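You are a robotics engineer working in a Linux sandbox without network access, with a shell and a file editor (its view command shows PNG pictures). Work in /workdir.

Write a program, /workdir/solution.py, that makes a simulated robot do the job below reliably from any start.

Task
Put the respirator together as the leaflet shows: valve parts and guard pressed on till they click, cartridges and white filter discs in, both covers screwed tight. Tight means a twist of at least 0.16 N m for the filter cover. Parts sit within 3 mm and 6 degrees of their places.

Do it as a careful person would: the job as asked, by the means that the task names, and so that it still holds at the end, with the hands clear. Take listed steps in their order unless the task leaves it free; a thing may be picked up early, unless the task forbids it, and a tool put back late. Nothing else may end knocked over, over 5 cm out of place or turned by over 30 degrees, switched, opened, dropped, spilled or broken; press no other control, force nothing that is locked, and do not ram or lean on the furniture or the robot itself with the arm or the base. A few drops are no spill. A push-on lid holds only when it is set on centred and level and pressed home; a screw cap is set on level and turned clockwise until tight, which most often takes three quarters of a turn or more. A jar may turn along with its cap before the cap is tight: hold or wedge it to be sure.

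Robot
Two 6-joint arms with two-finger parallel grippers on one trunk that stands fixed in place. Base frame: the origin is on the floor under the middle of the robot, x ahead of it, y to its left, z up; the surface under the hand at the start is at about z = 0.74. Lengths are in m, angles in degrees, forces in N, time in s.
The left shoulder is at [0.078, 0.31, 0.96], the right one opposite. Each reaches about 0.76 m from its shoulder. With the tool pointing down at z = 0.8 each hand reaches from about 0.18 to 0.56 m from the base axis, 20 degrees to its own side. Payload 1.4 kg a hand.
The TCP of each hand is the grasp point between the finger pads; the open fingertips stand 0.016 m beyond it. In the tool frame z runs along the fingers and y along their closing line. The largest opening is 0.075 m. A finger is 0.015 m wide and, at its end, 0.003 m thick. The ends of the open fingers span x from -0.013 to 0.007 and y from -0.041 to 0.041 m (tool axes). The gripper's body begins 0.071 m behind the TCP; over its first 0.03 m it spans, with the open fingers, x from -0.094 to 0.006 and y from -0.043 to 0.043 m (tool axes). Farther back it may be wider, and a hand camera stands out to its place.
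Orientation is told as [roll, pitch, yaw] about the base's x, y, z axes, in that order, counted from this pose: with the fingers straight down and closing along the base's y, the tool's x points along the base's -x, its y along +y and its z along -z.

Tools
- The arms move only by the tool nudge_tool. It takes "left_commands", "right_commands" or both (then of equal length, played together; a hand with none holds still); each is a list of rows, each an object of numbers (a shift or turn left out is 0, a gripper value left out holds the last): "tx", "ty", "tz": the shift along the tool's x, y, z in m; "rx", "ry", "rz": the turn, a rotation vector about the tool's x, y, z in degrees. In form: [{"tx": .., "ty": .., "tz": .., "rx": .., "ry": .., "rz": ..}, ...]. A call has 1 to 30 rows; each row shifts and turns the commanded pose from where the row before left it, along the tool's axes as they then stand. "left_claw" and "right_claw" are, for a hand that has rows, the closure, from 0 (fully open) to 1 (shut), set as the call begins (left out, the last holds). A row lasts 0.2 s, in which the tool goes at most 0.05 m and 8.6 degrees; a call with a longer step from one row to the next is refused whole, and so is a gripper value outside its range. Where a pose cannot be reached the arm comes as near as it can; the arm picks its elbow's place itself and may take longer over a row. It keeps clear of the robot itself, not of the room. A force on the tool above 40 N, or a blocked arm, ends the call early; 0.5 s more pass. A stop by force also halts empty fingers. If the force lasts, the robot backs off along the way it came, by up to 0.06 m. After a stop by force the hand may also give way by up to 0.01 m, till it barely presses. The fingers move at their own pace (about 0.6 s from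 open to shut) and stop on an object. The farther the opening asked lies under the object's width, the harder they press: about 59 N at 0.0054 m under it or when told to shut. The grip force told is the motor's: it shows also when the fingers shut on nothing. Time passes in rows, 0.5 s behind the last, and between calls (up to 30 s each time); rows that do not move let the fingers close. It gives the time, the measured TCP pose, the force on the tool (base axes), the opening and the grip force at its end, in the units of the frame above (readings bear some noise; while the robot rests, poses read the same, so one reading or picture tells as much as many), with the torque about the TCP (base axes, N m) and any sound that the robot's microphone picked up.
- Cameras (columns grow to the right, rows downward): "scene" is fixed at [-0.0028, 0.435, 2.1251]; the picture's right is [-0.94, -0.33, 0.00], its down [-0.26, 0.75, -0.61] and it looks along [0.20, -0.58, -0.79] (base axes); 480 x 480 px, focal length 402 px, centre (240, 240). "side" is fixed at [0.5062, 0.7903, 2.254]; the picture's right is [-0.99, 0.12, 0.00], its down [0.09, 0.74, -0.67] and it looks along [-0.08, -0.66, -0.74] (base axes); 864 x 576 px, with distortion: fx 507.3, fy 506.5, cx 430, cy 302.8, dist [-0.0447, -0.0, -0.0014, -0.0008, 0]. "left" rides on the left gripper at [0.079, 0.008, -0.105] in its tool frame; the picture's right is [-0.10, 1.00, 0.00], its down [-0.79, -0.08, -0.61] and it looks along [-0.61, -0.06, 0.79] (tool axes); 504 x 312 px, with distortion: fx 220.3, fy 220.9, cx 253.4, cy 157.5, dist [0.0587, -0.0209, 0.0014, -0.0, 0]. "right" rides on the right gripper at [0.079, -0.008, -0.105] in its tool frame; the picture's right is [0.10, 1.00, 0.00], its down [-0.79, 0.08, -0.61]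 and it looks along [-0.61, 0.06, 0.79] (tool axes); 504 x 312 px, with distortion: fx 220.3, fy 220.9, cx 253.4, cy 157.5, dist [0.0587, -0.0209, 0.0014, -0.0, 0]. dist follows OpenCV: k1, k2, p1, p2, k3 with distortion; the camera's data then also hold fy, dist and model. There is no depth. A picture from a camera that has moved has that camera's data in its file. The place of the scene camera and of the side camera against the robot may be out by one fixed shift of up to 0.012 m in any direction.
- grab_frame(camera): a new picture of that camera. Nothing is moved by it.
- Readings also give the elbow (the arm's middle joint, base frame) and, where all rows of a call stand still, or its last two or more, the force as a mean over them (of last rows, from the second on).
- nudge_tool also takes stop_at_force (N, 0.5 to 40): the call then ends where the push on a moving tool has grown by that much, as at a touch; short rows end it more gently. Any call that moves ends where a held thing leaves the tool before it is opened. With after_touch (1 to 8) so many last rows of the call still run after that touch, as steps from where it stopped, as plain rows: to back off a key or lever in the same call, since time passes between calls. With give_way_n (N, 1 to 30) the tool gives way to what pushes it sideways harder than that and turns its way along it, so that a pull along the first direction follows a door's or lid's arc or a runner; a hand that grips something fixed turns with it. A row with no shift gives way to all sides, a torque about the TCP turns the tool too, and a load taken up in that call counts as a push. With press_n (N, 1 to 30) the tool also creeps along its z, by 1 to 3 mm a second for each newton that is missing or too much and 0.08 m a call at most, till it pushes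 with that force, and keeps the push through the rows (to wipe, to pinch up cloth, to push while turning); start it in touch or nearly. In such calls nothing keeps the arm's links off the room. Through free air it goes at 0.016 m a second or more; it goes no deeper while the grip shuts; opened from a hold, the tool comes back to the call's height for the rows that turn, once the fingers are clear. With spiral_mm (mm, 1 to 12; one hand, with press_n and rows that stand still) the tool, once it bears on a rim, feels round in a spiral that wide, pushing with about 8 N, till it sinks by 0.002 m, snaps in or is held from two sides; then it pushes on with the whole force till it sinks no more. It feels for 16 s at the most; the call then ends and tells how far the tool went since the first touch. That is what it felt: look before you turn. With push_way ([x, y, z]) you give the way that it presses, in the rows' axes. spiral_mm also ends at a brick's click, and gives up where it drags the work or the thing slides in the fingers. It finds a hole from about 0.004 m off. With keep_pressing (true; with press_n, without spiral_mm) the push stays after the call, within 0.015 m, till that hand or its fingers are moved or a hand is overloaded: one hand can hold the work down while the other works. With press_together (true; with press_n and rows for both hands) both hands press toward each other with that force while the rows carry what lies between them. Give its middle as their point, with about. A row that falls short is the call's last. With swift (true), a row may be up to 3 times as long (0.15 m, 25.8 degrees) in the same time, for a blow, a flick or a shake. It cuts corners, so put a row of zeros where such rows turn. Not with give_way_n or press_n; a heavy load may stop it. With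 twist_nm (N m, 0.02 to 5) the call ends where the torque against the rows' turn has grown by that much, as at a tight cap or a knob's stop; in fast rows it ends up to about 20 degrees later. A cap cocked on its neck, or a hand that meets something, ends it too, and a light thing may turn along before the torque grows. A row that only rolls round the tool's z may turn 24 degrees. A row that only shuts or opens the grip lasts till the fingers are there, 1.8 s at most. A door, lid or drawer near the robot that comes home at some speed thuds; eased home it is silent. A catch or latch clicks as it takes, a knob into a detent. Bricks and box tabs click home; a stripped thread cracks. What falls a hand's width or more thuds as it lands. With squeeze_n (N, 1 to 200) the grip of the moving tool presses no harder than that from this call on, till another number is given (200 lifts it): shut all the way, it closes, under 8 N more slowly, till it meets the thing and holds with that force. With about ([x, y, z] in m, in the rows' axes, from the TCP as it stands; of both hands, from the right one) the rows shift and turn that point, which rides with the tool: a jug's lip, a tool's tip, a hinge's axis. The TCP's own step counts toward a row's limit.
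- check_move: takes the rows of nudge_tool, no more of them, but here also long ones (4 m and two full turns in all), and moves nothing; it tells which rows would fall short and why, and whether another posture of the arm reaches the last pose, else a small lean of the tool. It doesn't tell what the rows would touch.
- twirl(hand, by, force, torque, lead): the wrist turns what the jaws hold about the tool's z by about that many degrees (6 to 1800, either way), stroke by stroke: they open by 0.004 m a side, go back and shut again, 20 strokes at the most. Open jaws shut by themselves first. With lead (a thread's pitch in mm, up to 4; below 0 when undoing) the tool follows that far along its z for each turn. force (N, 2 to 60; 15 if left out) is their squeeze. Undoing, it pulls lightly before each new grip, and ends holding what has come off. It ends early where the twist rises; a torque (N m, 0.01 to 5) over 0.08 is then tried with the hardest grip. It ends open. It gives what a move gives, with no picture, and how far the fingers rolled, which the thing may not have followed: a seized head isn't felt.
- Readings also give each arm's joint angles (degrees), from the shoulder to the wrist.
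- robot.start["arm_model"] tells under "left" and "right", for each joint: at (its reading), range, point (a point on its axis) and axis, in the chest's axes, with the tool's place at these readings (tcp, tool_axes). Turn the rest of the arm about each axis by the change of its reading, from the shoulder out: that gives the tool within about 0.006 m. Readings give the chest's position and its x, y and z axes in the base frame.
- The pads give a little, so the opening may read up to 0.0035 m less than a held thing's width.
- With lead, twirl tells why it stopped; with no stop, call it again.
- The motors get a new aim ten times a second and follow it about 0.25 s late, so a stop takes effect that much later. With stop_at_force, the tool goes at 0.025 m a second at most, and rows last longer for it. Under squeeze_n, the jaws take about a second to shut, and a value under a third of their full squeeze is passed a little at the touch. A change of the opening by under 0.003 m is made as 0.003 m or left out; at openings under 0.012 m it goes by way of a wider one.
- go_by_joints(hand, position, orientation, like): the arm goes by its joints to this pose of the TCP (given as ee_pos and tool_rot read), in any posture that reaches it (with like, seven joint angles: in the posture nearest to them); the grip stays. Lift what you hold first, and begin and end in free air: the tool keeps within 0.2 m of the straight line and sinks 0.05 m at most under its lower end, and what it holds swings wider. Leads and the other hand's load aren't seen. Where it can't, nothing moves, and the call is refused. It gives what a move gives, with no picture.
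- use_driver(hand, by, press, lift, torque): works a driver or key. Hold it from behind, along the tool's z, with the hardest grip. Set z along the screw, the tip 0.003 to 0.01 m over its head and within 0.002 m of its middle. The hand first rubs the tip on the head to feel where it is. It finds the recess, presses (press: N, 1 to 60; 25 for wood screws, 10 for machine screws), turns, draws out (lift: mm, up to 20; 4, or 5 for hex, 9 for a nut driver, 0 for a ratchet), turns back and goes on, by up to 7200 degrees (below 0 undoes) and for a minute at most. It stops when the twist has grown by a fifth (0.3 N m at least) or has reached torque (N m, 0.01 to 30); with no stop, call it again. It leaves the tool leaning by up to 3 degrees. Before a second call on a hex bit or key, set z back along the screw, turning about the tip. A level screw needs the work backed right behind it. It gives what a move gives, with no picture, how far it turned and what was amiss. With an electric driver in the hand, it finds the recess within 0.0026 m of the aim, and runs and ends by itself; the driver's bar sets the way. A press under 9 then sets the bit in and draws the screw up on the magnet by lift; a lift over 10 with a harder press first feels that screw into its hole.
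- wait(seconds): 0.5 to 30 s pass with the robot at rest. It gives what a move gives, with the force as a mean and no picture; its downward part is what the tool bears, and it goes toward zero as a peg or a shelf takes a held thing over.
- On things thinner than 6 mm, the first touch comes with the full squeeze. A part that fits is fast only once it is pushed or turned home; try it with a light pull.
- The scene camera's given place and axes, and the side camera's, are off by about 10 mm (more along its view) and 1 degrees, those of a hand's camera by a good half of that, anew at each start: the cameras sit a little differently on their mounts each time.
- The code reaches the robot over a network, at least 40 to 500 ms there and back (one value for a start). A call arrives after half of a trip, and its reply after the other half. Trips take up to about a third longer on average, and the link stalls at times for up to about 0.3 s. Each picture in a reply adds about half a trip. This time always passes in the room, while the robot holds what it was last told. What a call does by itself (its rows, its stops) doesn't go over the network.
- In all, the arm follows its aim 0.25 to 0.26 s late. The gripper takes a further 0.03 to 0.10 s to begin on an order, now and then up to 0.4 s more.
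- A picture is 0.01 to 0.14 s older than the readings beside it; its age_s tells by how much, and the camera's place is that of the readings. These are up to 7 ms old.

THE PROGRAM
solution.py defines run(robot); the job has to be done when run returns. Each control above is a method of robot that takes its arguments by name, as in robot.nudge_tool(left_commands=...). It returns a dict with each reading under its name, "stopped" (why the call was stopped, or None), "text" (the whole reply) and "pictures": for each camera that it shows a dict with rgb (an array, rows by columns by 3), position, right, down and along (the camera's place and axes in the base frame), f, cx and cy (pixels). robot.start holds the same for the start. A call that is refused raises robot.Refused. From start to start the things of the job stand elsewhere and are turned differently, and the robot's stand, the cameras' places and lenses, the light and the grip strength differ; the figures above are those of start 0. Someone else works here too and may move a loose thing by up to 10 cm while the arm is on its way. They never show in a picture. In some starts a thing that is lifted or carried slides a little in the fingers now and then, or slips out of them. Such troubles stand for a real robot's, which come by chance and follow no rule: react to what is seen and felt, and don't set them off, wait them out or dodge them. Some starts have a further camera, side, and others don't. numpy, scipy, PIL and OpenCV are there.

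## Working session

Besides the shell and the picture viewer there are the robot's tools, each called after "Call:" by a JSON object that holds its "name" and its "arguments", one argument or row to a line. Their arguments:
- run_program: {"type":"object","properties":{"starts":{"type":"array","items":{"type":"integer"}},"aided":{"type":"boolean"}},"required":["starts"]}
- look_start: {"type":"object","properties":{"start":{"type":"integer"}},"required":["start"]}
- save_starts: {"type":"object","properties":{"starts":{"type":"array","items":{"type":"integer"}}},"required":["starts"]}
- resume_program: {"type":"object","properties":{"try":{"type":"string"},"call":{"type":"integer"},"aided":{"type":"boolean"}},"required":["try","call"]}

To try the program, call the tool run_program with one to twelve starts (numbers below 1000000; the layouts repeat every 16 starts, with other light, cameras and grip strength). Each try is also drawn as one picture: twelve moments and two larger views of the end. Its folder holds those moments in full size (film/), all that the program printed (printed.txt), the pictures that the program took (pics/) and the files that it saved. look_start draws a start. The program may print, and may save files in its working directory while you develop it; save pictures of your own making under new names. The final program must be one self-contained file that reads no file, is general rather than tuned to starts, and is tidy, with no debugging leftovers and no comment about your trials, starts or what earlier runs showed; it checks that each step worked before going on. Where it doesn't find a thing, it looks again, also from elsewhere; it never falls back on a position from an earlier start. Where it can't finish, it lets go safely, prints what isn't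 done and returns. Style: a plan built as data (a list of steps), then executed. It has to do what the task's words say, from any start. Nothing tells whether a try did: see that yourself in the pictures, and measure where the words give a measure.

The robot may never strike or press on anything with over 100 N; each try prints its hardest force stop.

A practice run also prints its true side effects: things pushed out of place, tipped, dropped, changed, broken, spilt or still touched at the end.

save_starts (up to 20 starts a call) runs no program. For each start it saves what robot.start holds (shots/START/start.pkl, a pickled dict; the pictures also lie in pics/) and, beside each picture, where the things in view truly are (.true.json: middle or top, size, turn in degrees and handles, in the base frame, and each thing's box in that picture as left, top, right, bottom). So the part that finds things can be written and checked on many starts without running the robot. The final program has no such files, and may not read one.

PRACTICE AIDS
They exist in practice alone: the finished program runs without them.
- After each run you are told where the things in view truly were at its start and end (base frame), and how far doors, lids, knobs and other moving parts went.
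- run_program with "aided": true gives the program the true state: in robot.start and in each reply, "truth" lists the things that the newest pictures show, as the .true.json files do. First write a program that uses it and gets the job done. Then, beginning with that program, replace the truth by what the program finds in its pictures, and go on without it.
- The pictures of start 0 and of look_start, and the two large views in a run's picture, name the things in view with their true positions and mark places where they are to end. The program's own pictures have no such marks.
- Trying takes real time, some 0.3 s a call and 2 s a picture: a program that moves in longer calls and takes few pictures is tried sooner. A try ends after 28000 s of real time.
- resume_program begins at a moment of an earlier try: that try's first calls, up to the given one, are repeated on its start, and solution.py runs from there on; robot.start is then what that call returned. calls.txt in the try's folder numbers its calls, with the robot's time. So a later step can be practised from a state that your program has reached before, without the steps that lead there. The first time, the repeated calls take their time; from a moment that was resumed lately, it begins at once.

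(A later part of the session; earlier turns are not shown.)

```bash
cd /workdir; cat src/d_sight.py src/f_move.py
```

```text
# ---------------------------------------------------------------- measuring in pictures

def sample(image, pixels, how=cv2.INTER_LINEAR):
    return cv2.remap(image, pixels.astype(np.float32), None, how, borderMode=cv2.BORDER_REPLICATE)


class View:
    """One picture of a hand camera."""

    def __init__(self, tool, picture, tools):
        self.tool, self.camera, self.belief = tool, tool.camera, tool.belief
        self.rgb = picture["rgb"].astype(np.float32)
        self.size = np.array(self.rgb.shape[1::-1])
        self.focal = np.array([picture["f"], picture.get("fy", picture["f"])])
        self.centre = np.array([picture["cx"], picture["cy"]]) - 0.5
        self.dist = np.array(picture.get("dist", np.zeros(5)), float)
        self.tools, self.q = tools, tool.q
        self.blind = np.zeros(self.rgb.shape[:2], np.uint8)
        self.found = {}     # for each thing, which points of its outline were found

    @property
    def eye(self):
        """Where the camera was, by what is known of the arm now."""
        return forward(self.tool.hand, self.q + self.tool.error[:6])[0] @ self.camera.local

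    def project(self, points):
        """Pixels of points given in the camera's frame."""
        x, y = np.moveaxis(points[..., :2] / np.maximum(points[..., 2:], 0.004), -1, 0)
        k1, k2, p1, p2, k3 = self.dist
        r = np.minimum(x * x + y * y, 2.2)
        scale = 1 + r * (k1 + r * (k2 + r * k3)) + np.clip(2 * (p1 * y + p2 * x), -0.02, 0.02)
        return np.stack([x * scale + p2 * r, y * scale + p1 * r], -1) * self.focal + self.centre

    def rays(self, pixels):
        """Directions in the camera's frame."""
        rays = np.c_[(pixels - self.centre) / self.focal, np.ones(len(pixels))]
        for _ in range(4):
            rays[:, :2] += (pixels - self.project(rays)) / self.focal
        return rays

    def flow(self, pose, points):
        """Pixels of a thing's points, and how they move with a step of its pose in the camera's frame."""
        pixels = self.project(pose(points))
        moves = [self.project(pose.nudged(step * 1e-5)(points)) - pixels for step in np.eye(6)]
        return pixels, np.stack(moves, -1) * 1e5

    def mask_hands(self):
        """Blinds the picture where a hand, the other arm or the robot's body is in the way."""
        self.blind[:] = 0
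        to_camera, clouds = self.camera.pose.inv(), [BODY_DECK]
        for tool in self.tools:
            lumps = hand_hulls(tool.hand, tool.opening)
            if tool is self.tool:
                lumps = map(tool.pose, lumps[:4] + [box((-94, -62, -130), (7, 62, -60))])
            else:
                joints = forward(tool.hand, tool.q + tool.error[:6])[2]
                cube = box((-35,) * 3, (35,) * 3)
                lumps = [*map(tool.pose, lumps + [box((-10, -30, -150), (100, 30, -85))]),
                         *(np.vstack([joints[i] + cube, joints[j] + cube]) for i, j in ((1, 2), (2, 3), (3, 5)))]
            clouds += [filled(lump, 6) for lump in lumps]
        for points in map(to_camera, clouds):
            points = points[points[:, 2] > 0.008]
            if len(points) > 2:
                cv2.fillConvexPoly(self.blind, cv2.convexHull(self.project(points).round().astype(np.int32)), 1)
        self.blind[[0, -1]] = self.blind[:, [0, -1]] = 1
        self.blind = cv2.dilate(self.blind, np.ones((7, 7), np.uint8))

    def open_at(self, pixels):
        return sample(self.blind, pixels.reshape(len(pixels), -1, 2), cv2.INTER_NEAREST).reshape(pixels.shape[:-1]) == 0

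    def cast(self, rays, own=None, own_pose=None):
        """For rays in the camera's frame: how far they go, what stuff they meet and whether it is the own part's."""
        far, stuff, mine = np.full(len(rays), np.inf), np.full(len(rays), ELSE), np.zeros(len(rays), bool)
        units = rays / np.linalg.norm(rays, axis=1, keepdims=True)
        to_camera = self.camera.pose.inv()
        for part in self.belief.parts:
            riding = part.firm and part.parent is own
            pose = own_pose if part is own else own_pose @ part.local if riding else to_camera @ part.pose
            middle = pose(UP * HEIGHT[part.kind] / 2)
            near = np.flatnonzero(middle @ middle - (units @ middle) ** 2 < RADIUS[part.kind] ** 2 * 1.2
                                  + HEIGHT[part.kind] ** 2 / 4)
            unsquash = np.linalg.inv(part.squash)
            for lathe in SHAPES[part.kind] if len(near) else ():
                t, met = lathe.hit(pose.inv().t @ unsquash, rays[near] @ pose.R @ unsquash)
                first = t < far[near]
                far[near[first]], stuff[near[first]], mine[near[first]] = t[first], met[first], part is own or riding
        return far, stuff, mine

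    def normals(self, pose, points, tangents):
        along = self.project(pose(points + 1e-5 * tangents)) - self.project(pose(points))
        return along[:, ::-1] * [1, -1] / np.maximum(np.linalg.norm(along, axis=1, keepdims=True), 1e-12)

    def outline(self, part, pose):
        """The borders of a part that should show at this pose in the camera's frame: their points,
        their normals in the picture, pointing away from the telling stuff, and that stuff."""
        spacing = 3 * max(pose.t[2], 0.08) / self.focal[0]
        points, tangents = [], []
        for piece in [part] + [each for each in self.belief.parts if each.firm and each.parent is part]:
            local = Pose() if piece is part else piece.local
            for lathe in SHAPES[piece.kind]:
                places, ways = lathe.outline(np.linalg.solve(piece.squash, (pose @ local).inv().t), spacing)
                points.append(local(places @ piece.squash))
                tangents.append(ways @ piece.squash @ local.R.T)
        points, tangents = np.vstack(points), np.vstack(tangents)
        pixels, normals = self.project(pose(points)), self.normals(pose, points, tangents)
        inside = (pose(points)[:, 2] > 0.02) & (np.abs(pixels - self.centre) < self.size / 2 + 20).all(1)
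        points, pixels, normals = points[inside], pixels[inside], normals[inside]
        if not len(points):
            return points, normals, np.zeros(0, int)
        rays = np.vstack([pose(points), self.rays(pixels - 0.3 * normals), self.rays(pixels + 0.3 * normals)])
        far, stuff, mine = (each.reshape(3, -1) for each in self.cast(rays, part, pose))
        behind = stuff[1] < stuff[2]
        shown = (far[0] > 0.992) & (stuff[1] != stuff[2]) & (mine[1] | mine[2])
        return points[shown], np.where(behind[:, None], normals, -normals)[shown], stuff[1:].min(0)[shown]

    def snap(self, pose, spread, points, normals, stuffs):
        """The step, among those that the spread allows, which lays an outline best onto the picture."""
        some = slice(None, None, 1 + len(points) // 90)
        points, normals, stuffs = points[some], normals[some], stuffs[some]
        pixels, flow = self.flow(pose, points)
        root = np.linalg.cholesky(spread + 1e-12 * np.eye(6))
        _, sizes, modes = np.linalg.svd((flow @ root).reshape(-1, 6) / np.sqrt(len(points)), full_matrices=False)
        steps, sizes = root @ modes[:4].T / sizes[:4], sizes[:4]
        best, reach = np.zeros(4), np.minimum(3.5 * sizes, 45)
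        while reach.max() > 1.6:
            pitch = 1.0
            while np.prod(2 * (reach // pitch) + 1) > 2500:
                pitch *= 1.2
            grid = np.meshgrid(*[np.arange(-(r // pitch), r // pitch + 1) * pitch for r in reach])
            tries = best + np.stack(grid, -1).reshape(-1, 4)
            places = pixels + np.einsum("nij,hj->hni", flow @ steps, tries)
            soft = cv2.GaussianBlur(self.rgb, (0, 0), 0.6 * pitch)
            aside = normals * max(1.2, 0.8 * pitch)
            fall = ((sample(soft, places - aside) - sample(soft, places + aside)) * CONTRAST[stuffs]).sum(-1)
            score = (np.tanh(fall / 20) * self.open_at(places)).mean(1) - 0.004 * ((tries / sizes) ** 2).sum(1)
            best, reach = tries[score.argmax()], np.minimum(reach, 1.5 * pitch)
        return steps @ best

    def borders(self, pixels, normals, stuffs, reach):
        """How far along each normal the nearest fitting border lies, and how strong it is."""
        offsets = np.arange(-reach - 1.5, reach + 1.6, 0.25)
        places = pixels[:, None] + offsets[:, None] * normals[:, None]
        profile = (sample(self.rgb, places, cv2.INTER_CUBIC) * CONTRAST[stuffs][:, None]).sum(-1)
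        fall = -4 * gaussian_filter1d(profile, 2.5, axis=1, order=1, mode="nearest")[:, 5:-5]
        before, at, after = fall[:, :-2], fall[:, 1:-1], fall[:, 2:]
        offsets = offsets[6:-6]
        score = np.where((at > before) & (at >= after), at, 0) * np.exp(-0.5 * (offsets / reach) ** 2)
        pick = np.arange(len(score)), score.argmax(1)
        bend = np.minimum(before[pick] - 2 * at[pick] + after[pick], -1e-6)
        found = offsets[pick[1]] + np.clip(0.125 * (before[pick] - after[pick]) / bend, -0.2, 0.2)
        return found, np.where(score[pick] > 2, at[pick], 0)

    def fit(self, thing, outline, sigmas=None, least=None, count=0):
        """Lays an outline onto the picture and tells the filter if enough of it is found: the more,
        the less sure its place was. Returns whether it was, or None where too little of it is in sight.
        With sigmas, it is sought only that far from its place; least and count are the share and the
        number of its points that must be found."""
        prior = thing.against(self.camera)[0]
        if sigmas is None:
            spread = thing.spread(self.camera)
        else:
            root = turned(self.camera.pose.R.T, np.diag(sigmas))
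            spread = root @ root.T
        points, normals, stuffs = outline(prior)
        if len(points) < 10 or self.open_at(self.project(prior(points))).sum() < 10:
            return None
        flow = self.flow(prior, points)[1].reshape(-1, 6)
        unsure = np.sqrt(np.mean(np.sum(flow @ spread * flow, 1)))
        least = least or np.interp(unsure, [1.5, 5], [0.5, 0.6] if len(points) > 150 else [0.55, 0.72])
        step = self.snap(prior, spread, points, normals, stuffs)
        points, normals, stuffs = outline(prior.nudged(step))
        if len(points) < 10:
            return None
        certainty = np.linalg.inv(spread + 1e-12 * np.eye(6))
        for reach in (3, 2.5, 1.75, 1.5):
            pose = prior.nudged(step)
            pixels, flow = self.flow(pose, points)
            offsets, strength = self.borders(pixels, normals, stuffs, reach)
            shown = self.open_at(pixels)
            # Besides the pose, each stuff may look a little too wide, and the whole a little shifted.
            slack = np.c_[(stuffs[:, None] == np.unique(stuffs)) * BLOOM[stuffs, None], normals * 0.2]
            rows = np.c_[np.einsum("ni,nij->nj", normals, flow), slack]
            weights = shown * np.clip(strength / 12, 0, 1) ** 2 / 0.45 ** 2 / (1 + (offsets / (0.35 * reach)) ** 2)
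            A, b = rows.T * weights @ rows, rows.T * weights @ offsets
            through = A[:6, 6:] @ np.linalg.inv(A[6:, 6:] + np.eye(slack.shape[1]))
            A, b = A[:6, :6] - through @ A[6:, :6], b[:6] - through @ b[6:]
            step = step + np.linalg.solve(A + certainty, b - certainty @ step)
        if shown.sum() < max(10, 0.25 * len(shown)):
            return None
        found = self.found[thing] = ((strength > 2.5) & (np.abs(offsets) < 1.1))[shown]
        if step @ certainty @ step > 45 or found.mean() < least or found.sum() < count:
            return False
        sizes, ways = np.linalg.eigh(A)
        sizes = np.sqrt(np.maximum(sizes, 1e-3))
        self.belief.observe(thing, self.camera, pose, (ways * sizes).T, ways.T @ b / sizes)
        return True

    def measure(self, part, *demands, **more):
        return self.fit(part, lambda pose: self.outline(part, pose), *demands, **more)

    def far_edge(self, plane):
        """Where a white disc round the origin of a plane shows its far edge: the directions of those points,
        their distances in mm, and the direction of sight."""
        sight = np.arctan2(*-plane.inv().t[1::-1])
        angles, radii = sight + np.arange(-80, 81, 2) * DEG, np.arange(21, 35, 0.1)
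        ways = np.c_[np.cos(angles), np.sin(angles), 0 * angles]
        pixels = self.project(plane(ways[:, None] * radii[:, None] * MM))
        colours = gaussian_filter1d(sample(self.rgb, pixels, cv2.INTER_CUBIC), 3, axis=1)
        each, edge = np.arange(len(ways)), np.gradient(colours.min(2), axis=1)[:, 14:-16].argmin(1) + 14
        red, green, blue = colours[each, edge - 13].T
        beyond = colours[each[:, None], edge[:, None] + np.arange(16), 2].min(1)
        good = self.open_at(pixels).all(1) & (red > 0.8 * green) & (beyond < 0.62 * blue)
        return ways[good, :2], radii[edge[good]], np.array([np.cos(sight), np.sin(sight)])

    def measure_fingers(self):
        """The empty, open fingers tell how the camera sits on its hand."""
        tool = self.tool
        stations = np.r_[np.linspace(0.05, 0.95, 14), 1.2, 1.5, 1.8, 2.5, np.linspace(3.08, 3.9, 8), np.linspace(4.1, 4.9, 12)]
        points, tangents = [], []
        for which, edges in enumerate(FINGER_EDGES):
            corners = finger_points(tool.hand, which, tool.opening, edges)
            along = np.diff(corners, axis=0)[stations.astype(int)]
            points.append(corners[stations.astype(int)] + along * (stations % 1)[:, None])
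            tangents.append(along * (1 - 2 * which) * SIDE[tool.hand])
        points, tangents = np.vstack(points), np.vstack(tangents)
        black = np.full(len(points), list(STUFFS).index("k"))
        self.blind[:] = 0
        self.fit(tool, lambda pose: (points, self.normals(pose, points, tangents), black))
        self.mask_hands()

# ---------------------------------------------------------------- moving

ROW_KEYS = ("tx", "ty", "tz", "rx", "ry", "rz")
JOINT_LAG = np.array([0.28, 0.85, 0.4, 0.38, 0.38, 0.33]) * DEG   # how far a joint trails its command
JOINT_SAG = np.array([0, 0.14, 0.08, 0.04, 0, 0]) * DEG
JOINT_STIFFNESS = np.array([80, 80, 80, 10, 10, 10.0])   # N m a radian
SHOULDER, WRIST = [1], [3, 4]                            # the joints that stick the least
FULL_OPENING = 0.075
HOVER_Z = 0.91


class Trouble(Exception):
    """A step did not work out."""


def row(start, move):
    return dict(zip(ROW_KEYS, np.r_[move[:3] @ start.R, move[3:] @ start.R / DEG].tolist()))


class Arm:
    """Drives one arm. Poses given to it are true ones; 'command' is in terms of the readings."""

    def __init__(self, scene, hand):
        self.scene, self.hand = scene, hand
        self.command, self.command_known = read_pose(scene.reply, hand), False
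        self.tool = Tool(scene.belief, hand, inverse(hand, self.command)[0])
        self.pivot = (arm_base(hand) + JOINT_POINTS[0])[:2]
        self.bias = np.zeros(6)         # what the last small turns of the joints fell short by
        self.held = None
        self.release = FULL_OPENING     # the opening that frees what it works on

    def reading(self, name):
        return self.scene.reply[f"{self.hand}_{name}"]

    def bearing(self, point):
        x, y = point[:2] - self.pivot
        return np.arctan2(y, x)

    def distance(self, points):
        return np.linalg.norm(points[..., :2] - self.pivot, axis=-1)

    def slack(self, pose):
        """By how many degrees a pose is within reach."""
        q, stretch = self.tool.joints_for(pose)
        return min((q - JOINT_LOW).min() / DEG, (JOINT_HIGH - q).min() / DEG, stretch / MM - 3)

    def raised(self, pose, z=HOVER_Z):
        """A pose at no less than this height, leaning outward as much as it must to be in reach."""
        tries = [Pose([*pose.t[:2], max(pose.t[2], z)], rot(rot(UP * self.bearing(pose.t)) @ [0, -lean, 0]) @ pose.R)
                 for lean in np.arange(0, 25, 2) * DEG]
        return next((each for each in tries if self.slack(each) > 1.5), max(tries, key=self.slack))

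    def over(self, pose, point, place):
        """The pose with a point of the hand at this place, from which shoulder and wrist alone lead to the given one."""
        q = inverse(self.hand, pose)[0]
        for _ in range(3):
            now, jacobian, _ = forward(self.hand, q)
            levers = carried(jacobian, now.R @ point)[:3, SHOULDER + WRIST]
            q[SHOULDER + WRIST] += np.linalg.solve(levers, place - now(point))
        return self.raised(forward(self.hand, q)[0], 0)

    def clears_body(self, *poses):
        """Whether the robot's own check lets the hand go down through these poses, with the other arm out of the way."""
        self.scene.park(self.scene.arms[OTHER[self.hand]])
        path = [forward(self.hand, self.tool.joints_for(pose)[0])[0] for pose in (self.raised(poses[-1]), *poses)]
        rows = [row(start, start.step_to(goal)) for start, goal in zip([self.command] + path, path)]
        return "no clear posture" not in self.scene.robot.check_move(**{self.hand + "_commands": rows})["text"]

    def send(self, commands=(), still=4, opening=None, pace=1.0, may_stop=False, **options):
        """Runs the command through these poses and lets the arm swing out; returns why the robot stopped,
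        if it did and may."""
        rows = []
        for goal in commands:
            move = self.command.step_to(goal)
            count = int(np.ceil(max(norm(move[:3]) / 0.04 / pace, norm(move[3:]) / (7.5 * DEG) / pace, 1)))
            for _ in range(count):
                rows.append(row(self.command, move / count))
                self.command = self.command.nudged(move / count)
        rows += [{}] * still
        if opening is not None:
            options[self.hand + "_claw"] = float(np.clip(1 - opening / FULL_OPENING, 0, 1))
        self.bias = np.zeros(6)
        for first in range(0, len(rows), 30):
            self.scene.call("nudge_tool", **{self.hand + "_commands": rows[first:first + 30]}, **options)
            why = self.halted(may_stop)
            if why:
                return why
        return None

    def send_exactly(self, command, may_stop=False):
        """Gives a command near the last one to the joints themselves; rows leave it some millimetres open."""
        turn = Rotation.from_matrix(command.R @ POINTING_DOWN).as_euler("xyz", degrees=True)
        like = np.insert(inverse(self.hand, command)[0] / DEG, 2, 0)
        try:
            self.scene.call("go_by_joints", hand=self.hand, position=command.t.tolist(), orientation=turn.tolist(),
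                            like=like.tolist())
        except self.scene.robot.Refused:
            return self.send([command], may_stop=may_stop)
        self.command, self.command_known = command, True
        return self.halted(may_stop)

    def halted(self, may_stop):
        """Why the last move ended early, if it did."""
        reply = self.scene.reply
        why = reply["stopped"] or next((key for key in reply if "out of reach" in key), None)
        if why:
            for arm in self.scene.arms.values() if reply["stopped"] else [self]:
                arm.command, arm.command_known = read_pose(reply, arm.hand), "now the measured one" in why
            if not may_stop:
                raise Trouble(f"the {self.hand} arm stopped: {why}")
        return why

    def aim(self, q, before):
        """The command under which the joints, coming from 'before', come to rest at q."""
        lag = JOINT_LAG * np.sign(q - before) * np.interp(np.abs(q - before) / DEG, [0.05, 0.06, 0.45], [0, 0.6, 1])
        return forward(self.hand, np.clip(q + lag - JOINT_SAG + self.bias, JOINT_LOW, JOINT_HIGH))[0]

    def line(self, pose, **options):
        """Straight to a pose."""
        if self.slack(pose) < -1:
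            raise Trouble(f"the {self.hand} arm does not reach")
        return self.send([self.aim(self.tool.joints_for(pose)[0], self.tool.q)], **options)

    def rise(self, z=HOVER_Z, pace=0.6):
        """Straight up; in free air the robot's command is then set anew if it is in doubt."""
        now = self.tool.pose
        if now.t[2] < z - 0.012:
            steps = [self.raised(now, height) for height in (min(now.t[2] + 0.03, z), z)]
            self.send([self.aim(self.tool.joints_for(pose)[0], self.tool.q) for pose in steps], pace=pace)
        lag = inverse(self.hand, self.command)[0] - self.tool.q
        if not self.command_known or np.abs(lag[[0, 4, 5]]).max() > 1.5 * DEG:
            self.relax()

    def travel(self, pose, z=HOVER_Z, **options):
        """Up to a safe height and over to above a pose, with all joints starting and stopping gently."""
        self.rise(z)
        start, goal = self.tool.q, self.tool.joints_for(self.raised(pose, z))[0]
        if np.abs(goal - start).max() > 2 * DEG or options:
            shares = np.sin(np.linspace(0, np.pi / 2, int(np.abs(goal - start).max() / (4.5 * DEG)) + 4)[1:-1]) ** 2
            path = [forward(self.hand, start + (goal - start) * share)[0] for share in shares]
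            self.send(path + [self.aim(goal, start)], **options)

    def miss(self, pose, point):
        """By how much a point of the hand is off the place that it has at the given pose."""
        return pose(point) - self.tool.pose(point)

    def levers(self, point):
        """How a point of the hand moves with each joint."""
        now, jacobian, _ = forward(self.hand, self.tool.q)
        return carried(jacobian, now.R @ point)[:3]

    def turns_to(self, pose, point, joints, axes=np.eye(3)):
        """The turns of these joints that bring a point of the hand to its place at the pose, along these axes."""
        turns = np.zeros(6)
        turns[joints] = np.linalg.pinv(axes @ self.levers(point)[:, joints]) @ axes @ self.miss(pose, point)
        return turns

    def turn_joints(self, turns, point):
        """Turns joints by small angles, a few millimetres of the hand's way at a time."""
        start = self.tool.q
        goals = np.linspace(start, start + turns, int(norm(self.levers(point) @ turns) / (6 * MM)) + 2)[1:]
        for goal in goals:
            self.send_exactly(self.aim(goal, start))
        self.bias = np.clip(self.bias + 0.3 * (goals[-1] - self.tool.q), -JOINT_LAG, JOINT_LAG)

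    def trim(self, pose, point, within=0.5 * MM, over=1.2 * MM, tries=8):
        """Brings a point of the hand to its place at the pose, over a short way and with little force;
        it may stay 'over' too high and 2 mm too low."""
        for _ in range(tries):
            miss = self.miss(pose, point)
            if not -over < miss[2] < 2 * MM:
                self.turn_joints(self.turns_to(pose, point, SHOULDER + WRIST), point)
            elif norm(miss[:2]) > within:
                self.turn_joints(self.turns_to(pose, point, WRIST, np.eye(3)[:2]), point)
        return self.miss(pose, point)

    def line_up(self, pose, point, within=0.4 * MM, axes=None):
        """Turns the wrist until the shoulder alone would swing a point of the hand to its place at the pose,
        or until it is there along these axes. Tells whether it was so from the first."""
        for count in range(6):
            turns = self.turns_to(pose, point, SHOULDER + WRIST) if axes is None else self.turns_to(pose, point, WRIST, axes)
            turns[SHOULDER] = 0
            if norm(self.levers(point) @ turns) < within:
                break
            self.turn_joints(turns, point)
        return count == 0

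    def sink(self, pose, point):
        """Swings a point of the hand down to its height at the pose. The shoulder moves in jerks, so it moves alone."""
        for _ in range(3):
            if self.miss(pose, point)[2] < -MM:
                self.turn_joints(self.turns_to(pose, point, SHOULDER, UP[None]), point)

    def pushing(self, q, point, force):
        """The command under which the arm, held up at q, pushes with this force at a point of the hand."""
        now, jacobian, _ = forward(self.hand, q + self.tool.error[:6])
        torques = force @ carried(jacobian, now.R @ point)[:3]
        return forward(self.hand, np.clip(q - JOINT_SAG + torques / JOINT_STIFFNESS, JOINT_LOW, JOINT_HIGH))[0]

    def relax(self):
        """Stops pushing."""
        self.bias = np.zeros(6)
        self.send_exactly(self.aim(self.tool.q, self.tool.q), may_stop=True)
```

```bash
cd /workdir; cat dev/hooks.py; cat dev/build.py; cat dev/t79.py; cat dev/t80.py; cat dev/t73.py
```

```text
import pickle,os,time,traceback,sys
np.set_printoptions(precision=1,suppress=True,linewidth=220)
KIND={'respirator facepiece':'facepiece','valve seat':'seat','orange valve disc':'orange','valve guard':'guard','blue valve disc':'blue','filter cartridge':'cartridge','white filter disc':'white','filter cover':'cover'}
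LOG=open('log.txt','w')
def note(*a): print(*a,file=LOG,flush=True)
class Spy:
    def __init__(s,robot): s.robot=robot; s.start=robot.start; s.Refused=robot.Refused; s.n=0; s.seen=[]; s.log=[('start',{},s.slim(robot.start))]; s.eat(robot.start)
    def slim(s,r):
        r=dict(r)
        if r.get('pictures'): r['pictures']={c:{**p,'rgb':cv2.imencode('.png',p['rgb'][...,::-1])[1].tobytes()} for c,p in r['pictures'].items()}
        return r
    def eat(s,r):
        if r.get('truth'): s.seen=r['truth']
    def __getattr__(s,name):
        f=getattr(s.robot,name)
        def g(**kw):
            try: r=f(**kw)
            except s.Refused as e: s.log.append((name,kw,{'refused':str(e)})); note('   REFUSED',name,e); raise
            s.n+=1; s.eat(r); s.log.append((name,kw,s.slim(r)))
            extra={k:v for k,v in r.items() if k not in('pictures','truth','text','taken','stops so far','time','chest position','chest axes') and not k.startswith(('left_','right_')) and 'joints allow' not in k and v is not None}
            if extra and name!='check_move': note('   #%d'%s.n,name,extra)
            return r
        return g
    def save(s): pickle.dump(s.log,open('log.pkl','wb'))
def overlay(v,name,sc=2):
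    im=cv2.resize(np.clip(255*(v.rgb/255)**0.75*(1-0.15*v.blind[...,None]),0,255).astype(np.uint8),None,fx=sc,fy=sc,interpolation=cv2.INTER_CUBIC)
    for p in v.belief.parts:
        pose=p.against(v.camera)[0]; X,n,s=v.outline(p,pose)
        if len(X):
            for u in v.project(pose(X)): cv2.circle(im,tuple(np.round((u+.5)*sc-.5).astype(int)),0,(255,0,0),-1)
    cv2.imwrite(name+'.jpg',im[::-1,::-1,::-1])
def truth_of(sc,part):
    c=[t for t in sc.robot.seen if KIND.get(t['name'])==part.kind]
    return min(c,key=lambda t:norm(t['centre']-part.middle)) if c else None
def f1(v): return '('+' '.join('%.1f'%x for x in v)+')'
def f0(v): return '('+' '.join('%.0f'%x for x in v)+')'
def yaw(R): return np.degrees(np.arctan2(R[1,0],R[0,0]))
def tilt(R): return np.degrees(np.arccos(min(1,R[2,2])))
def describe(sc,part):
    f=sc.face; t=truth_of(sc,part); tf=truth_of(sc,f); s=part.kind[:4]; rel=part.against(f)[0]
    site=min(SITES.values(),key=lambda x:norm(x[:2]-rel.t[:2]))
    if part is not f and norm(site[:2]-rel.t[:2])<0.015:
        s+=' on'+f1((rel.t-site)*1000)+' t%.1f'%tilt(rel.R)
        if t and tf: s+=' true'+f1((rot(-UP*tf['yaw']*DEG)@(np.array(t['centre'])-tf['centre'])+[0,0,0.039-HEIGHT[part.kind]/2]-site)*1000)+' t%d'%t['tilt']+(' y%d'%((t['yaw']-tf['yaw'])%360) if part.kind=='cover' else '')
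    else:
        s+=f0(part.middle*1000)+' t%.0f'%tilt(part.pose.R)+(' y%.0f'%yaw(part.pose.R) if part is f else '')
        if t: s+=' err'+f0((part.middle-t['centre'])*1000)+' t%d'%t['tilt']+(' y%d'%t['yaw'] if part is f else '')
    return s
SHARES={}
_measure=View.measure
def measure_(v,part,*a,**k):
    r=_measure(v,part,*a,**k)
    if not a: SHARES.setdefault(part,[]).append('-' if r is None else '%d%s'%(100*v.found[part].mean(),'' if r else '!'))
    return r
View.measure=measure_
_watch=watch
def watch(sc,arm,*parts,**k):
    SHARES.clear(); fr=sys._getframe(2); bad=True
    try: r=_watch(sc,arm,*parts,**k); bad=False; return r
    finally:
        note('#%d %s:%d %s'%(sc.robot.n,fr.f_code.co_name,fr.f_lineno,arm.hand[0]),' | '.join(describe(sc,p)+' s'+','.join(SHARES.get(p,[])) for p in parts+tuple(q for q in sc.parts if q not in parts and (q is arm.held or q.site and not q.firm))),'F'+f0(sc.reply.get(arm.hand+'_mean force',arm.reading('ft_force'))),'w%.1f'%(1000*arm.tool.opening))
        if bad: overlay(sc.view,'v%04d'%sc.robot.n)
_look=Scene.look
def look_(sc,arm,search=False):
    r=_look(sc,arm,search)
    if search: note('#%d search %s'%(sc.robot.n,arm.hand[0]),' '.join('%s%d/%d'%(p.kind[:2],p.seen,p.missed) for p in sc.parts if not p.site))
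    return r
Scene.look=look_
def traced(name,say=lambda *a,**k:''):
    f=globals()[name]
    def g(*a,**k):
        sc=next((x for x in a if isinstance(x,Scene)),None) or a[0].scene
        note('>> #%d %s'%(sc.robot.n,name),say(*a,**k),'t=%.0f real=%.0f'%(sc.reply['time'],time.time()-T0))
        if name in('fit','tighten','check_whites'): STATES[sc.robot.n]=dump_state(sc)
        try: return f(*a,**k)
        except Trouble as e: note('!! #%d %s: %s'%(sc.robot.n,name,e)); raise
    globals()[name]=g; return f,g
T0=time.time(); STATES={}; RESUME=None
def dump_state(sc):
    F=sc.belief.frames; ix=lambda x:None if x is None else F.index(x)
    fr=[{k:(('@',v.t.copy(),v.R.copy()) if isinstance(v,Pose) else v) for k,v in vars(f).items() if k not in('belief','parent','camera','slot')} for f in F]
    return dict(cov=sc.belief.cov.copy(),fr=fr,par=[ix(f.parent) for f in F],held={h:ix(a.held) for h,a in sc.arms.items()},ground=sc.ground,checked=sc.checked,cmd={h:(a.command.t,a.command.R,a.command_known) for h,a in sc.arms.items()})
def load_state(sc,d):
    F=sc.belief.frames; sc.belief.cov=d['cov']; sc.ground=d['ground']; sc.board=Pose(); sc.checked=d.get('checked',-1)
    for f,v,p in zip(F,d['fr'],d['par']):
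        vars(f).update({k:Pose(x[1],x[2]) if isinstance(x,tuple) else x for k,x in v.items()}); f.parent=None if p is None else F[p]
    for h,a in sc.arms.items():
        a.held=None if d['held'][h] is None else F[d['held'][h]]; a.command=Pose(*d['cmd'][h][:2]); a.command_known=d['cmd'][h][2]
        note('resumed',h,'joints off',(inverse(h,read_pose(sc.reply,h))[0]-a.tool.q)/DEG)
swap=dict([traced('take',lambda sc,g:'%s %s lean %d turn %d cost %.1f'%(g.arm.hand,g.part.kind,g.lean,(g.heading-g.arm.bearing(g.part.pose.t))/DEG,g.cost)),
  traced('put_down',lambda sc,a,p,*z:f0(p.t*1000)),traced('lower_in',lambda sc,a,s:s+' in hand'+f1(a.held.local.t*1000)+f0(a.held.local.R[:,2]*57.3)),traced('press_home'),traced('catch_thread'),traced('set_fork'),traced('stroke',lambda sc,s,c,o,h,**k:'%s lean %d %d deg, turned %d fork %d'%(s.arm.hand,s.lean,(s.first-s.last)/DEG+.5,c.turned/DEG,s.fork[2])),traced('recover'),traced('find'),
  traced('fit',lambda sc,s:s.text),traced('tighten'),traced('check_whites'),traced('take_off')])
PLAN=[s._replace(skill=swap.get(s.skill,s.skill),finish=swap.get(s.finish,s.finish)) for s in PLAN]
SIGHTS=[]; _far=View.far_edge; _sight=sight_white
def far_(v,plane):
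    SIGHTS[-1]['views'].append(dict(plane=(plane.t,plane.R),rgb=v.rgb.astype(np.uint8),blind=v.blind,focal=v.focal,centre=v.centre,dist=v.dist,truth=SC[0].robot.seen)); return _far(v,plane)
View.far_edge=far_
def sight_white(sc,site):
    cov=[c for c in sc.covers if c.site==site]; d=dict(n=sc.robot.n,site=site,state='bare' if not cov else 'tight' if cov[0].tight else 'loose',views=[]); SIGHTS.append(d)
    r=_sight(sc,site); ps=[]
    for v in d['views']:
        for f in [t for t in v['truth'] if 'facep' in t['name']]:
            ps+=[p[:2]*1000 for p in (rot(-UP*f['yaw']*DEG)@(np.array(t['centre'])-f['centre'])-SITES[site] for t in v['truth'] if 'white filter' in t['name']) if norm(p[:2])<0.012]
    d['true']=np.mean(ps,0) if ps else np.full(2,np.nan); x=white_offset(r)
    note('>> #%d white %s %s'%(sc.robot.n,site,d['state']),'est'+f1(x),'%.1f'%norm(x),'true'+f1(d['true']),'%.1f'%norm(d['true']),'points',[len(s[1]) for s in r]); return r
_trim=Arm.trim
def trim_(arm,pose,point,*a,**k):
    n=arm.scene.robot.n; m0=arm.miss(pose,point); m=_trim(arm,pose,point,*a,**k); b=rot(-UP*arm.bearing(pose.t)); note('     trim',f1(b@m0*1000),'->',f1(b@m*1000),arm.scene.robot.n-n); return m
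Arm.trim=trim_
def wrap_(name):
    f=getattr(Arm,name)
    def g(arm,pose,point,*a,**k):
        n=arm.scene.robot.n; m0=arm.miss(pose,point); r=f(arm,pose,point,*a,**k); b=rot(-UP*arm.bearing(pose.t))
        if arm.scene.robot.n>n: note('     '+name,f1(b@m0*1000),'->',f1(b@arm.miss(pose,point)*1000),arm.scene.robot.n-n)
        return r
    setattr(Arm,name,g)
wrap_('line_up'); wrap_('sink')
_send=Arm.send
def send_(arm,*a,**k):
    p=arm.tool.pose
    try: return _send(arm,*a,**k)
    finally:
        who=sys._getframe(1).f_code.co_name; sc=arm.scene; who=sys._getframe(2).f_code.co_name if who=='send2_' else who
        if who in('steady','press_home','sweep','come_round','catch_thread'):
            t=truth_of(sc,sc.face); note('     #%d %s'%(sc.robot.n,who),'F'+f1(sc.reply.get(arm.hand+'_mean force',arm.reading('ft_force'))),'Tz %.2f'%arm.reading('torque')[2],'moved'+f1((arm.tool.pose.t-p.t)*1000),'yaw %.0f'%yaw(arm.tool.pose.R@p.R.T),'w%.1f'%(1000*arm.tool.opening),'g%.0f'%arm.reading('grip_force'))
Arm.send=send_
_exact=Arm.send_exactly
def exact_(arm,*a,**k):
    p=arm.tool.pose
    try: return _exact(arm,*a,**k)
    finally:
        who=sys._getframe(1).f_code.co_name; sc=arm.scene
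        if who in('relax','lower_in'): note('     #%d %s'%(sc.robot.n,who),'F'+f1(arm.reading('ft_force')),'Tz %.2f'%arm.reading('torque')[2],'moved'+f1((arm.tool.pose.t-p.t)*1000),'yaw %.0f'%yaw(arm.tool.pose.R@p.R.T))
Arm.send_exactly=exact_
OPS=[]; DEPTH=[0]; SC=[]
def ident(x):
    sc=SC[0]
    if isinstance(x,Part): return ('@part',sc.parts.index(x))
    if isinstance(x,Tool): return ('@tool',x.hand)
    if isinstance(x,Arm): return ('@arm',x.hand)
    if isinstance(x,Belief): return ('@belief',0)
    if isinstance(x,Scene): return ('@scene',0)
    if isinstance(x,Pose): return ('@pose',x.t.copy(),x.R.copy())
    return x
def recorded(owner,name):
    f=getattr(owner,name) if owner else globals()[name]
    def g(*a,**k):
        if SC and not DEPTH[0]:
            sc=SC[0]; fr=sys._getframe(1)
            OPS.append((name,len(sc.robot.log),[ident(x) for x in a],k,[(p.site,p.seen,p.firm) for p in sc.parts],{h:ident(x.held) for h,x in sc.arms.items()},fr.f_code.co_name,fr.f_lineno))
        DEPTH[0]+=1
        try: return f(*a,**k)
        finally: DEPTH[0]-=1
    if owner: setattr(owner,name,g)
    else: globals()[name]=g
for o,n in ((Frame,'loosen'),(Frame,'hand_to'),(Frame,'restart'),(Scene,'look'),(Scene,'level'),(Scene,'settle'),(Belief,'observe'),(None,'watch')): recorded(o,n)
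_tloosen=Tool.loosen
_init=Scene.__init__
def init_(sc,robot):
    _init(sc,robot)
    if RESUME:
        import base64,zlib; load_state(sc,pickle.loads(zlib.decompress(base64.b85decode(RESUME))))
    STATES['first']=dump_state(sc); SC.append(sc)
Scene.__init__=init_
MAX_TROUBLES=6; TROUBLES=[]
_attempt=attempt
def attempt(sc,text,*a):
    ok=_attempt(sc,text,*a)
    if not ok and 'white' not in text: TROUBLES.append(text)
    if len(TROUBLES)>MAX_TROUBLES: raise KeyboardInterrupt
    return ok
_run=run
def run(robot):
    spy=Spy(robot)
    try: _run(spy)
    except KeyboardInterrupt: note("!! ABORTED"); print("ABORTED")
    except Exception: note(traceback.format_exc()); raise
    finally: note('END real=%.0f calls=%d'%(time.time()-T0,spy.n)); spy.save(); pickle.dump((OPS,SC[0].ground),open('ops.pkl','wb')); pickle.dump(STATES,open('states.pkl','wb')); pickle.dump(SIGHTS,open('sights.pkl','wb'))
import glob,sys
def source(upto='z',extra=()):
    return '\n'.join(open(f).read() for f in sorted(glob.glob('/workdir/src/?_*.py')) if f.split('/')[-1][0]<=upto)+''.join('\n'+open(f).read() for f in extra)
def load(upto='z'):
    import types; m=types.ModuleType('S'); sys.modules['S']=m; open('/tmp/S.py','w').write(source(upto)); exec(compile(source(upto),'/tmp/S.py','exec'),m.__dict__); return m
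if __name__=='__main__':
    open('/workdir/solution.py','w').write(source(sys.argv[1] if len(sys.argv)>1 else 'z',sys.argv[2:]))
"""t79.py run n...: rectified sights with the points found"""
from t38 import *
def tile(w,d):
    v=view_of(w); P=Pose(*w['plane']); g=np.arange(-36,36.1,0.2)*MM; X=np.dstack([*np.meshgrid(g,-g),np.zeros((len(g),len(g)))]); c=len(g)//2; eye=P.inv().t
    im=np.clip(255*(np.maximum(sample(v.rgb,v.project(P(X)),cv2.INTER_CUBIC),0)/255)**0.75,0,255).astype(np.uint8)[...,::-1].copy()
    ways,r,al=v.far_edge(P)
    for p in ways*r[:,None]: cv2.circle(im,(int(round(c+5*p[0])),int(round(c-5*p[1]))),1,(0,0,255),-1)
    cv2.putText(im,'%d %s a%.0f'%(d['n'],d['state'],np.degrees(np.arctan2(norm(eye[:2]),eye[2]))),(2,14),0,0.5,(255,255,255)); cv2.putText(im,str(np.round(d['true'],1)),(2,352),0,0.5,(0,255,255)); return im
if __name__=='__main__':
    rows=[]
    for spec in sys.argv[1:]:
        run,ks=spec.split(':'); D=pickle.load(open(f'/workdir/runs/{run}/sights.pkl','rb'))
        for k in ks.split(','): d=D[int(k)]; rows.append(np.vstack([tile(w,d) for w in d['views']]))
    cv2.imwrite('/tmp/a.jpg',np.hstack(rows))
from t68 import *
def edges(v,plane):
    sight=np.arctan2(*-plane.inv().t[1::-1]); angles,radii=sight+np.arange(-80,81,2)*DEG,np.arange(21,35,0.1)
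    ways=np.c_[np.cos(angles),np.sin(angles),0*angles]; px=v.project(plane(ways[:,None]*radii[:,None]*MM)); col=gaussian_filter1d(sample(v.rgb,px,cv2.INTER_CUBIC),3,axis=1)
    i,e=np.arange(len(ways)),np.gradient(col.min(2),axis=1)[:,14:-16].argmin(1)+14; r,g,b=col[i,e-13].T; bey=col[i[:,None],e[:,None]+np.arange(16),2].min(1)
    ok=v.open_at(px).all(1)&(r>0.8*g); eye=plane.inv().t
    return (angles-sight)[ok],radii[e[ok]],(bey/b)[ok],norm(eye[:2])/eye[2],ways[ok,:2]
if __name__=='__main__':
  D=pickle.load(open('/workdir/runs/048_start56/sights.pkl','rb'))
  for d in D:
    for w in d['views'] if d['state']=='tight' else ():
        a,r,q,t,_=edges(view_of(w),Pose(*w['plane'])); A=np.c_[1+0*a,np.cos(a)]; wt=np.ones(len(a))
        for s in (1,.5,.3,.2,.2): x=np.linalg.solve((A.T*wt)@A,(A.T*wt)@r); wt=1/(1+((r-A@x)/s)**2)
        print(d['n'],'R %.1f g %.1f'%(x[0],x[1]/t),'ratio',np.percentile(q,[5,25,50,75]).round(2))
  for run in ('047_start56','047_start58','047_start57','047_start50','047_start59'):
    D=pickle.load(open(f'/tmp/cov_{run}.pkl','rb'))
    for d in [d for d in D if d['z']<0.0708][::3]:
        P=plane(d,d['z']*1000+28.6); a,r,q,t,ways=edges(view_of(d),P); tr=true_white(D,d['site'],d['n']-40,d['n']+60)
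        if len(a)<15: continue
        gap=25.3+2.2*t*np.cos(a)-(27.5+ways@tr); big=gap>1.3
        print(run[-2:],d['n'],'tan %.1f'%t,'n',len(a),'crescent pts',big.sum(),'ratio',np.percentile(q[big],[25,50,75]).round(2) if big.sum()>3 else '','err %.1f'%np.median((r-27.5-ways@tr)[big]) if big.sum()>3 else '','rest',np.percentile(q[~big],[5,50]).round(2))
"""t73.py runs: the fork's deflection in the hard sweeps"""
import sys,pickle; sys.path.insert(0,'/workdir/dev')
import build; S=build.load('z'); from S import *
for run in sys.argv[1:]:
    L=[l for l in pickle.load(open(f'/workdir/runs/{run}/log.pkl','rb')) if 'refused' not in l[2]]; out=[]; ref=None; last=None
    for n,(name,kw,r) in enumerate(L):
        if 'left_ee_pos' not in r: continue
        if 'twist_nm' in kw:
            h='left' if 'left_commands' in kw else 'right'; o=OTHER[h]
            if r[o+'_gripper_width']>0.073:
                if ref is None: ref=last; out.append('\n  %d'%n)
                a,b=read_pose(ref,o),read_pose(r,o); q=inverse(o,a)[0]; now,J,_=forward(o,q); lev=a.R[:,1]@carried(J,now.R@TIP)[:3]
                c=(lev**2/JOINT_STIFFNESS).sum(); d=(b(TIP)-a(TIP))@a.R[:,1]
                yaw=rotvec(read_pose(r,h).R@read_pose(last,h).R.T)[2]/DEG
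                dF=(np.array(r[o+'_ft_force'])-ref[o+'_ft_force'])@a.R[:,1]
                out.append('[%s %4.0f d%.1f T%.2f dF%.1f Tz%.2f]'%('stop' if r['stopped'] else 'free',yaw,abs(d)*1000,abs(d)/c*0.096,dF*np.sign(d),r[h+'_torque'][2]))
        elif any('claw' in k for k in kw): ref=None
        last=r
    print(run,' '.join(out))
```

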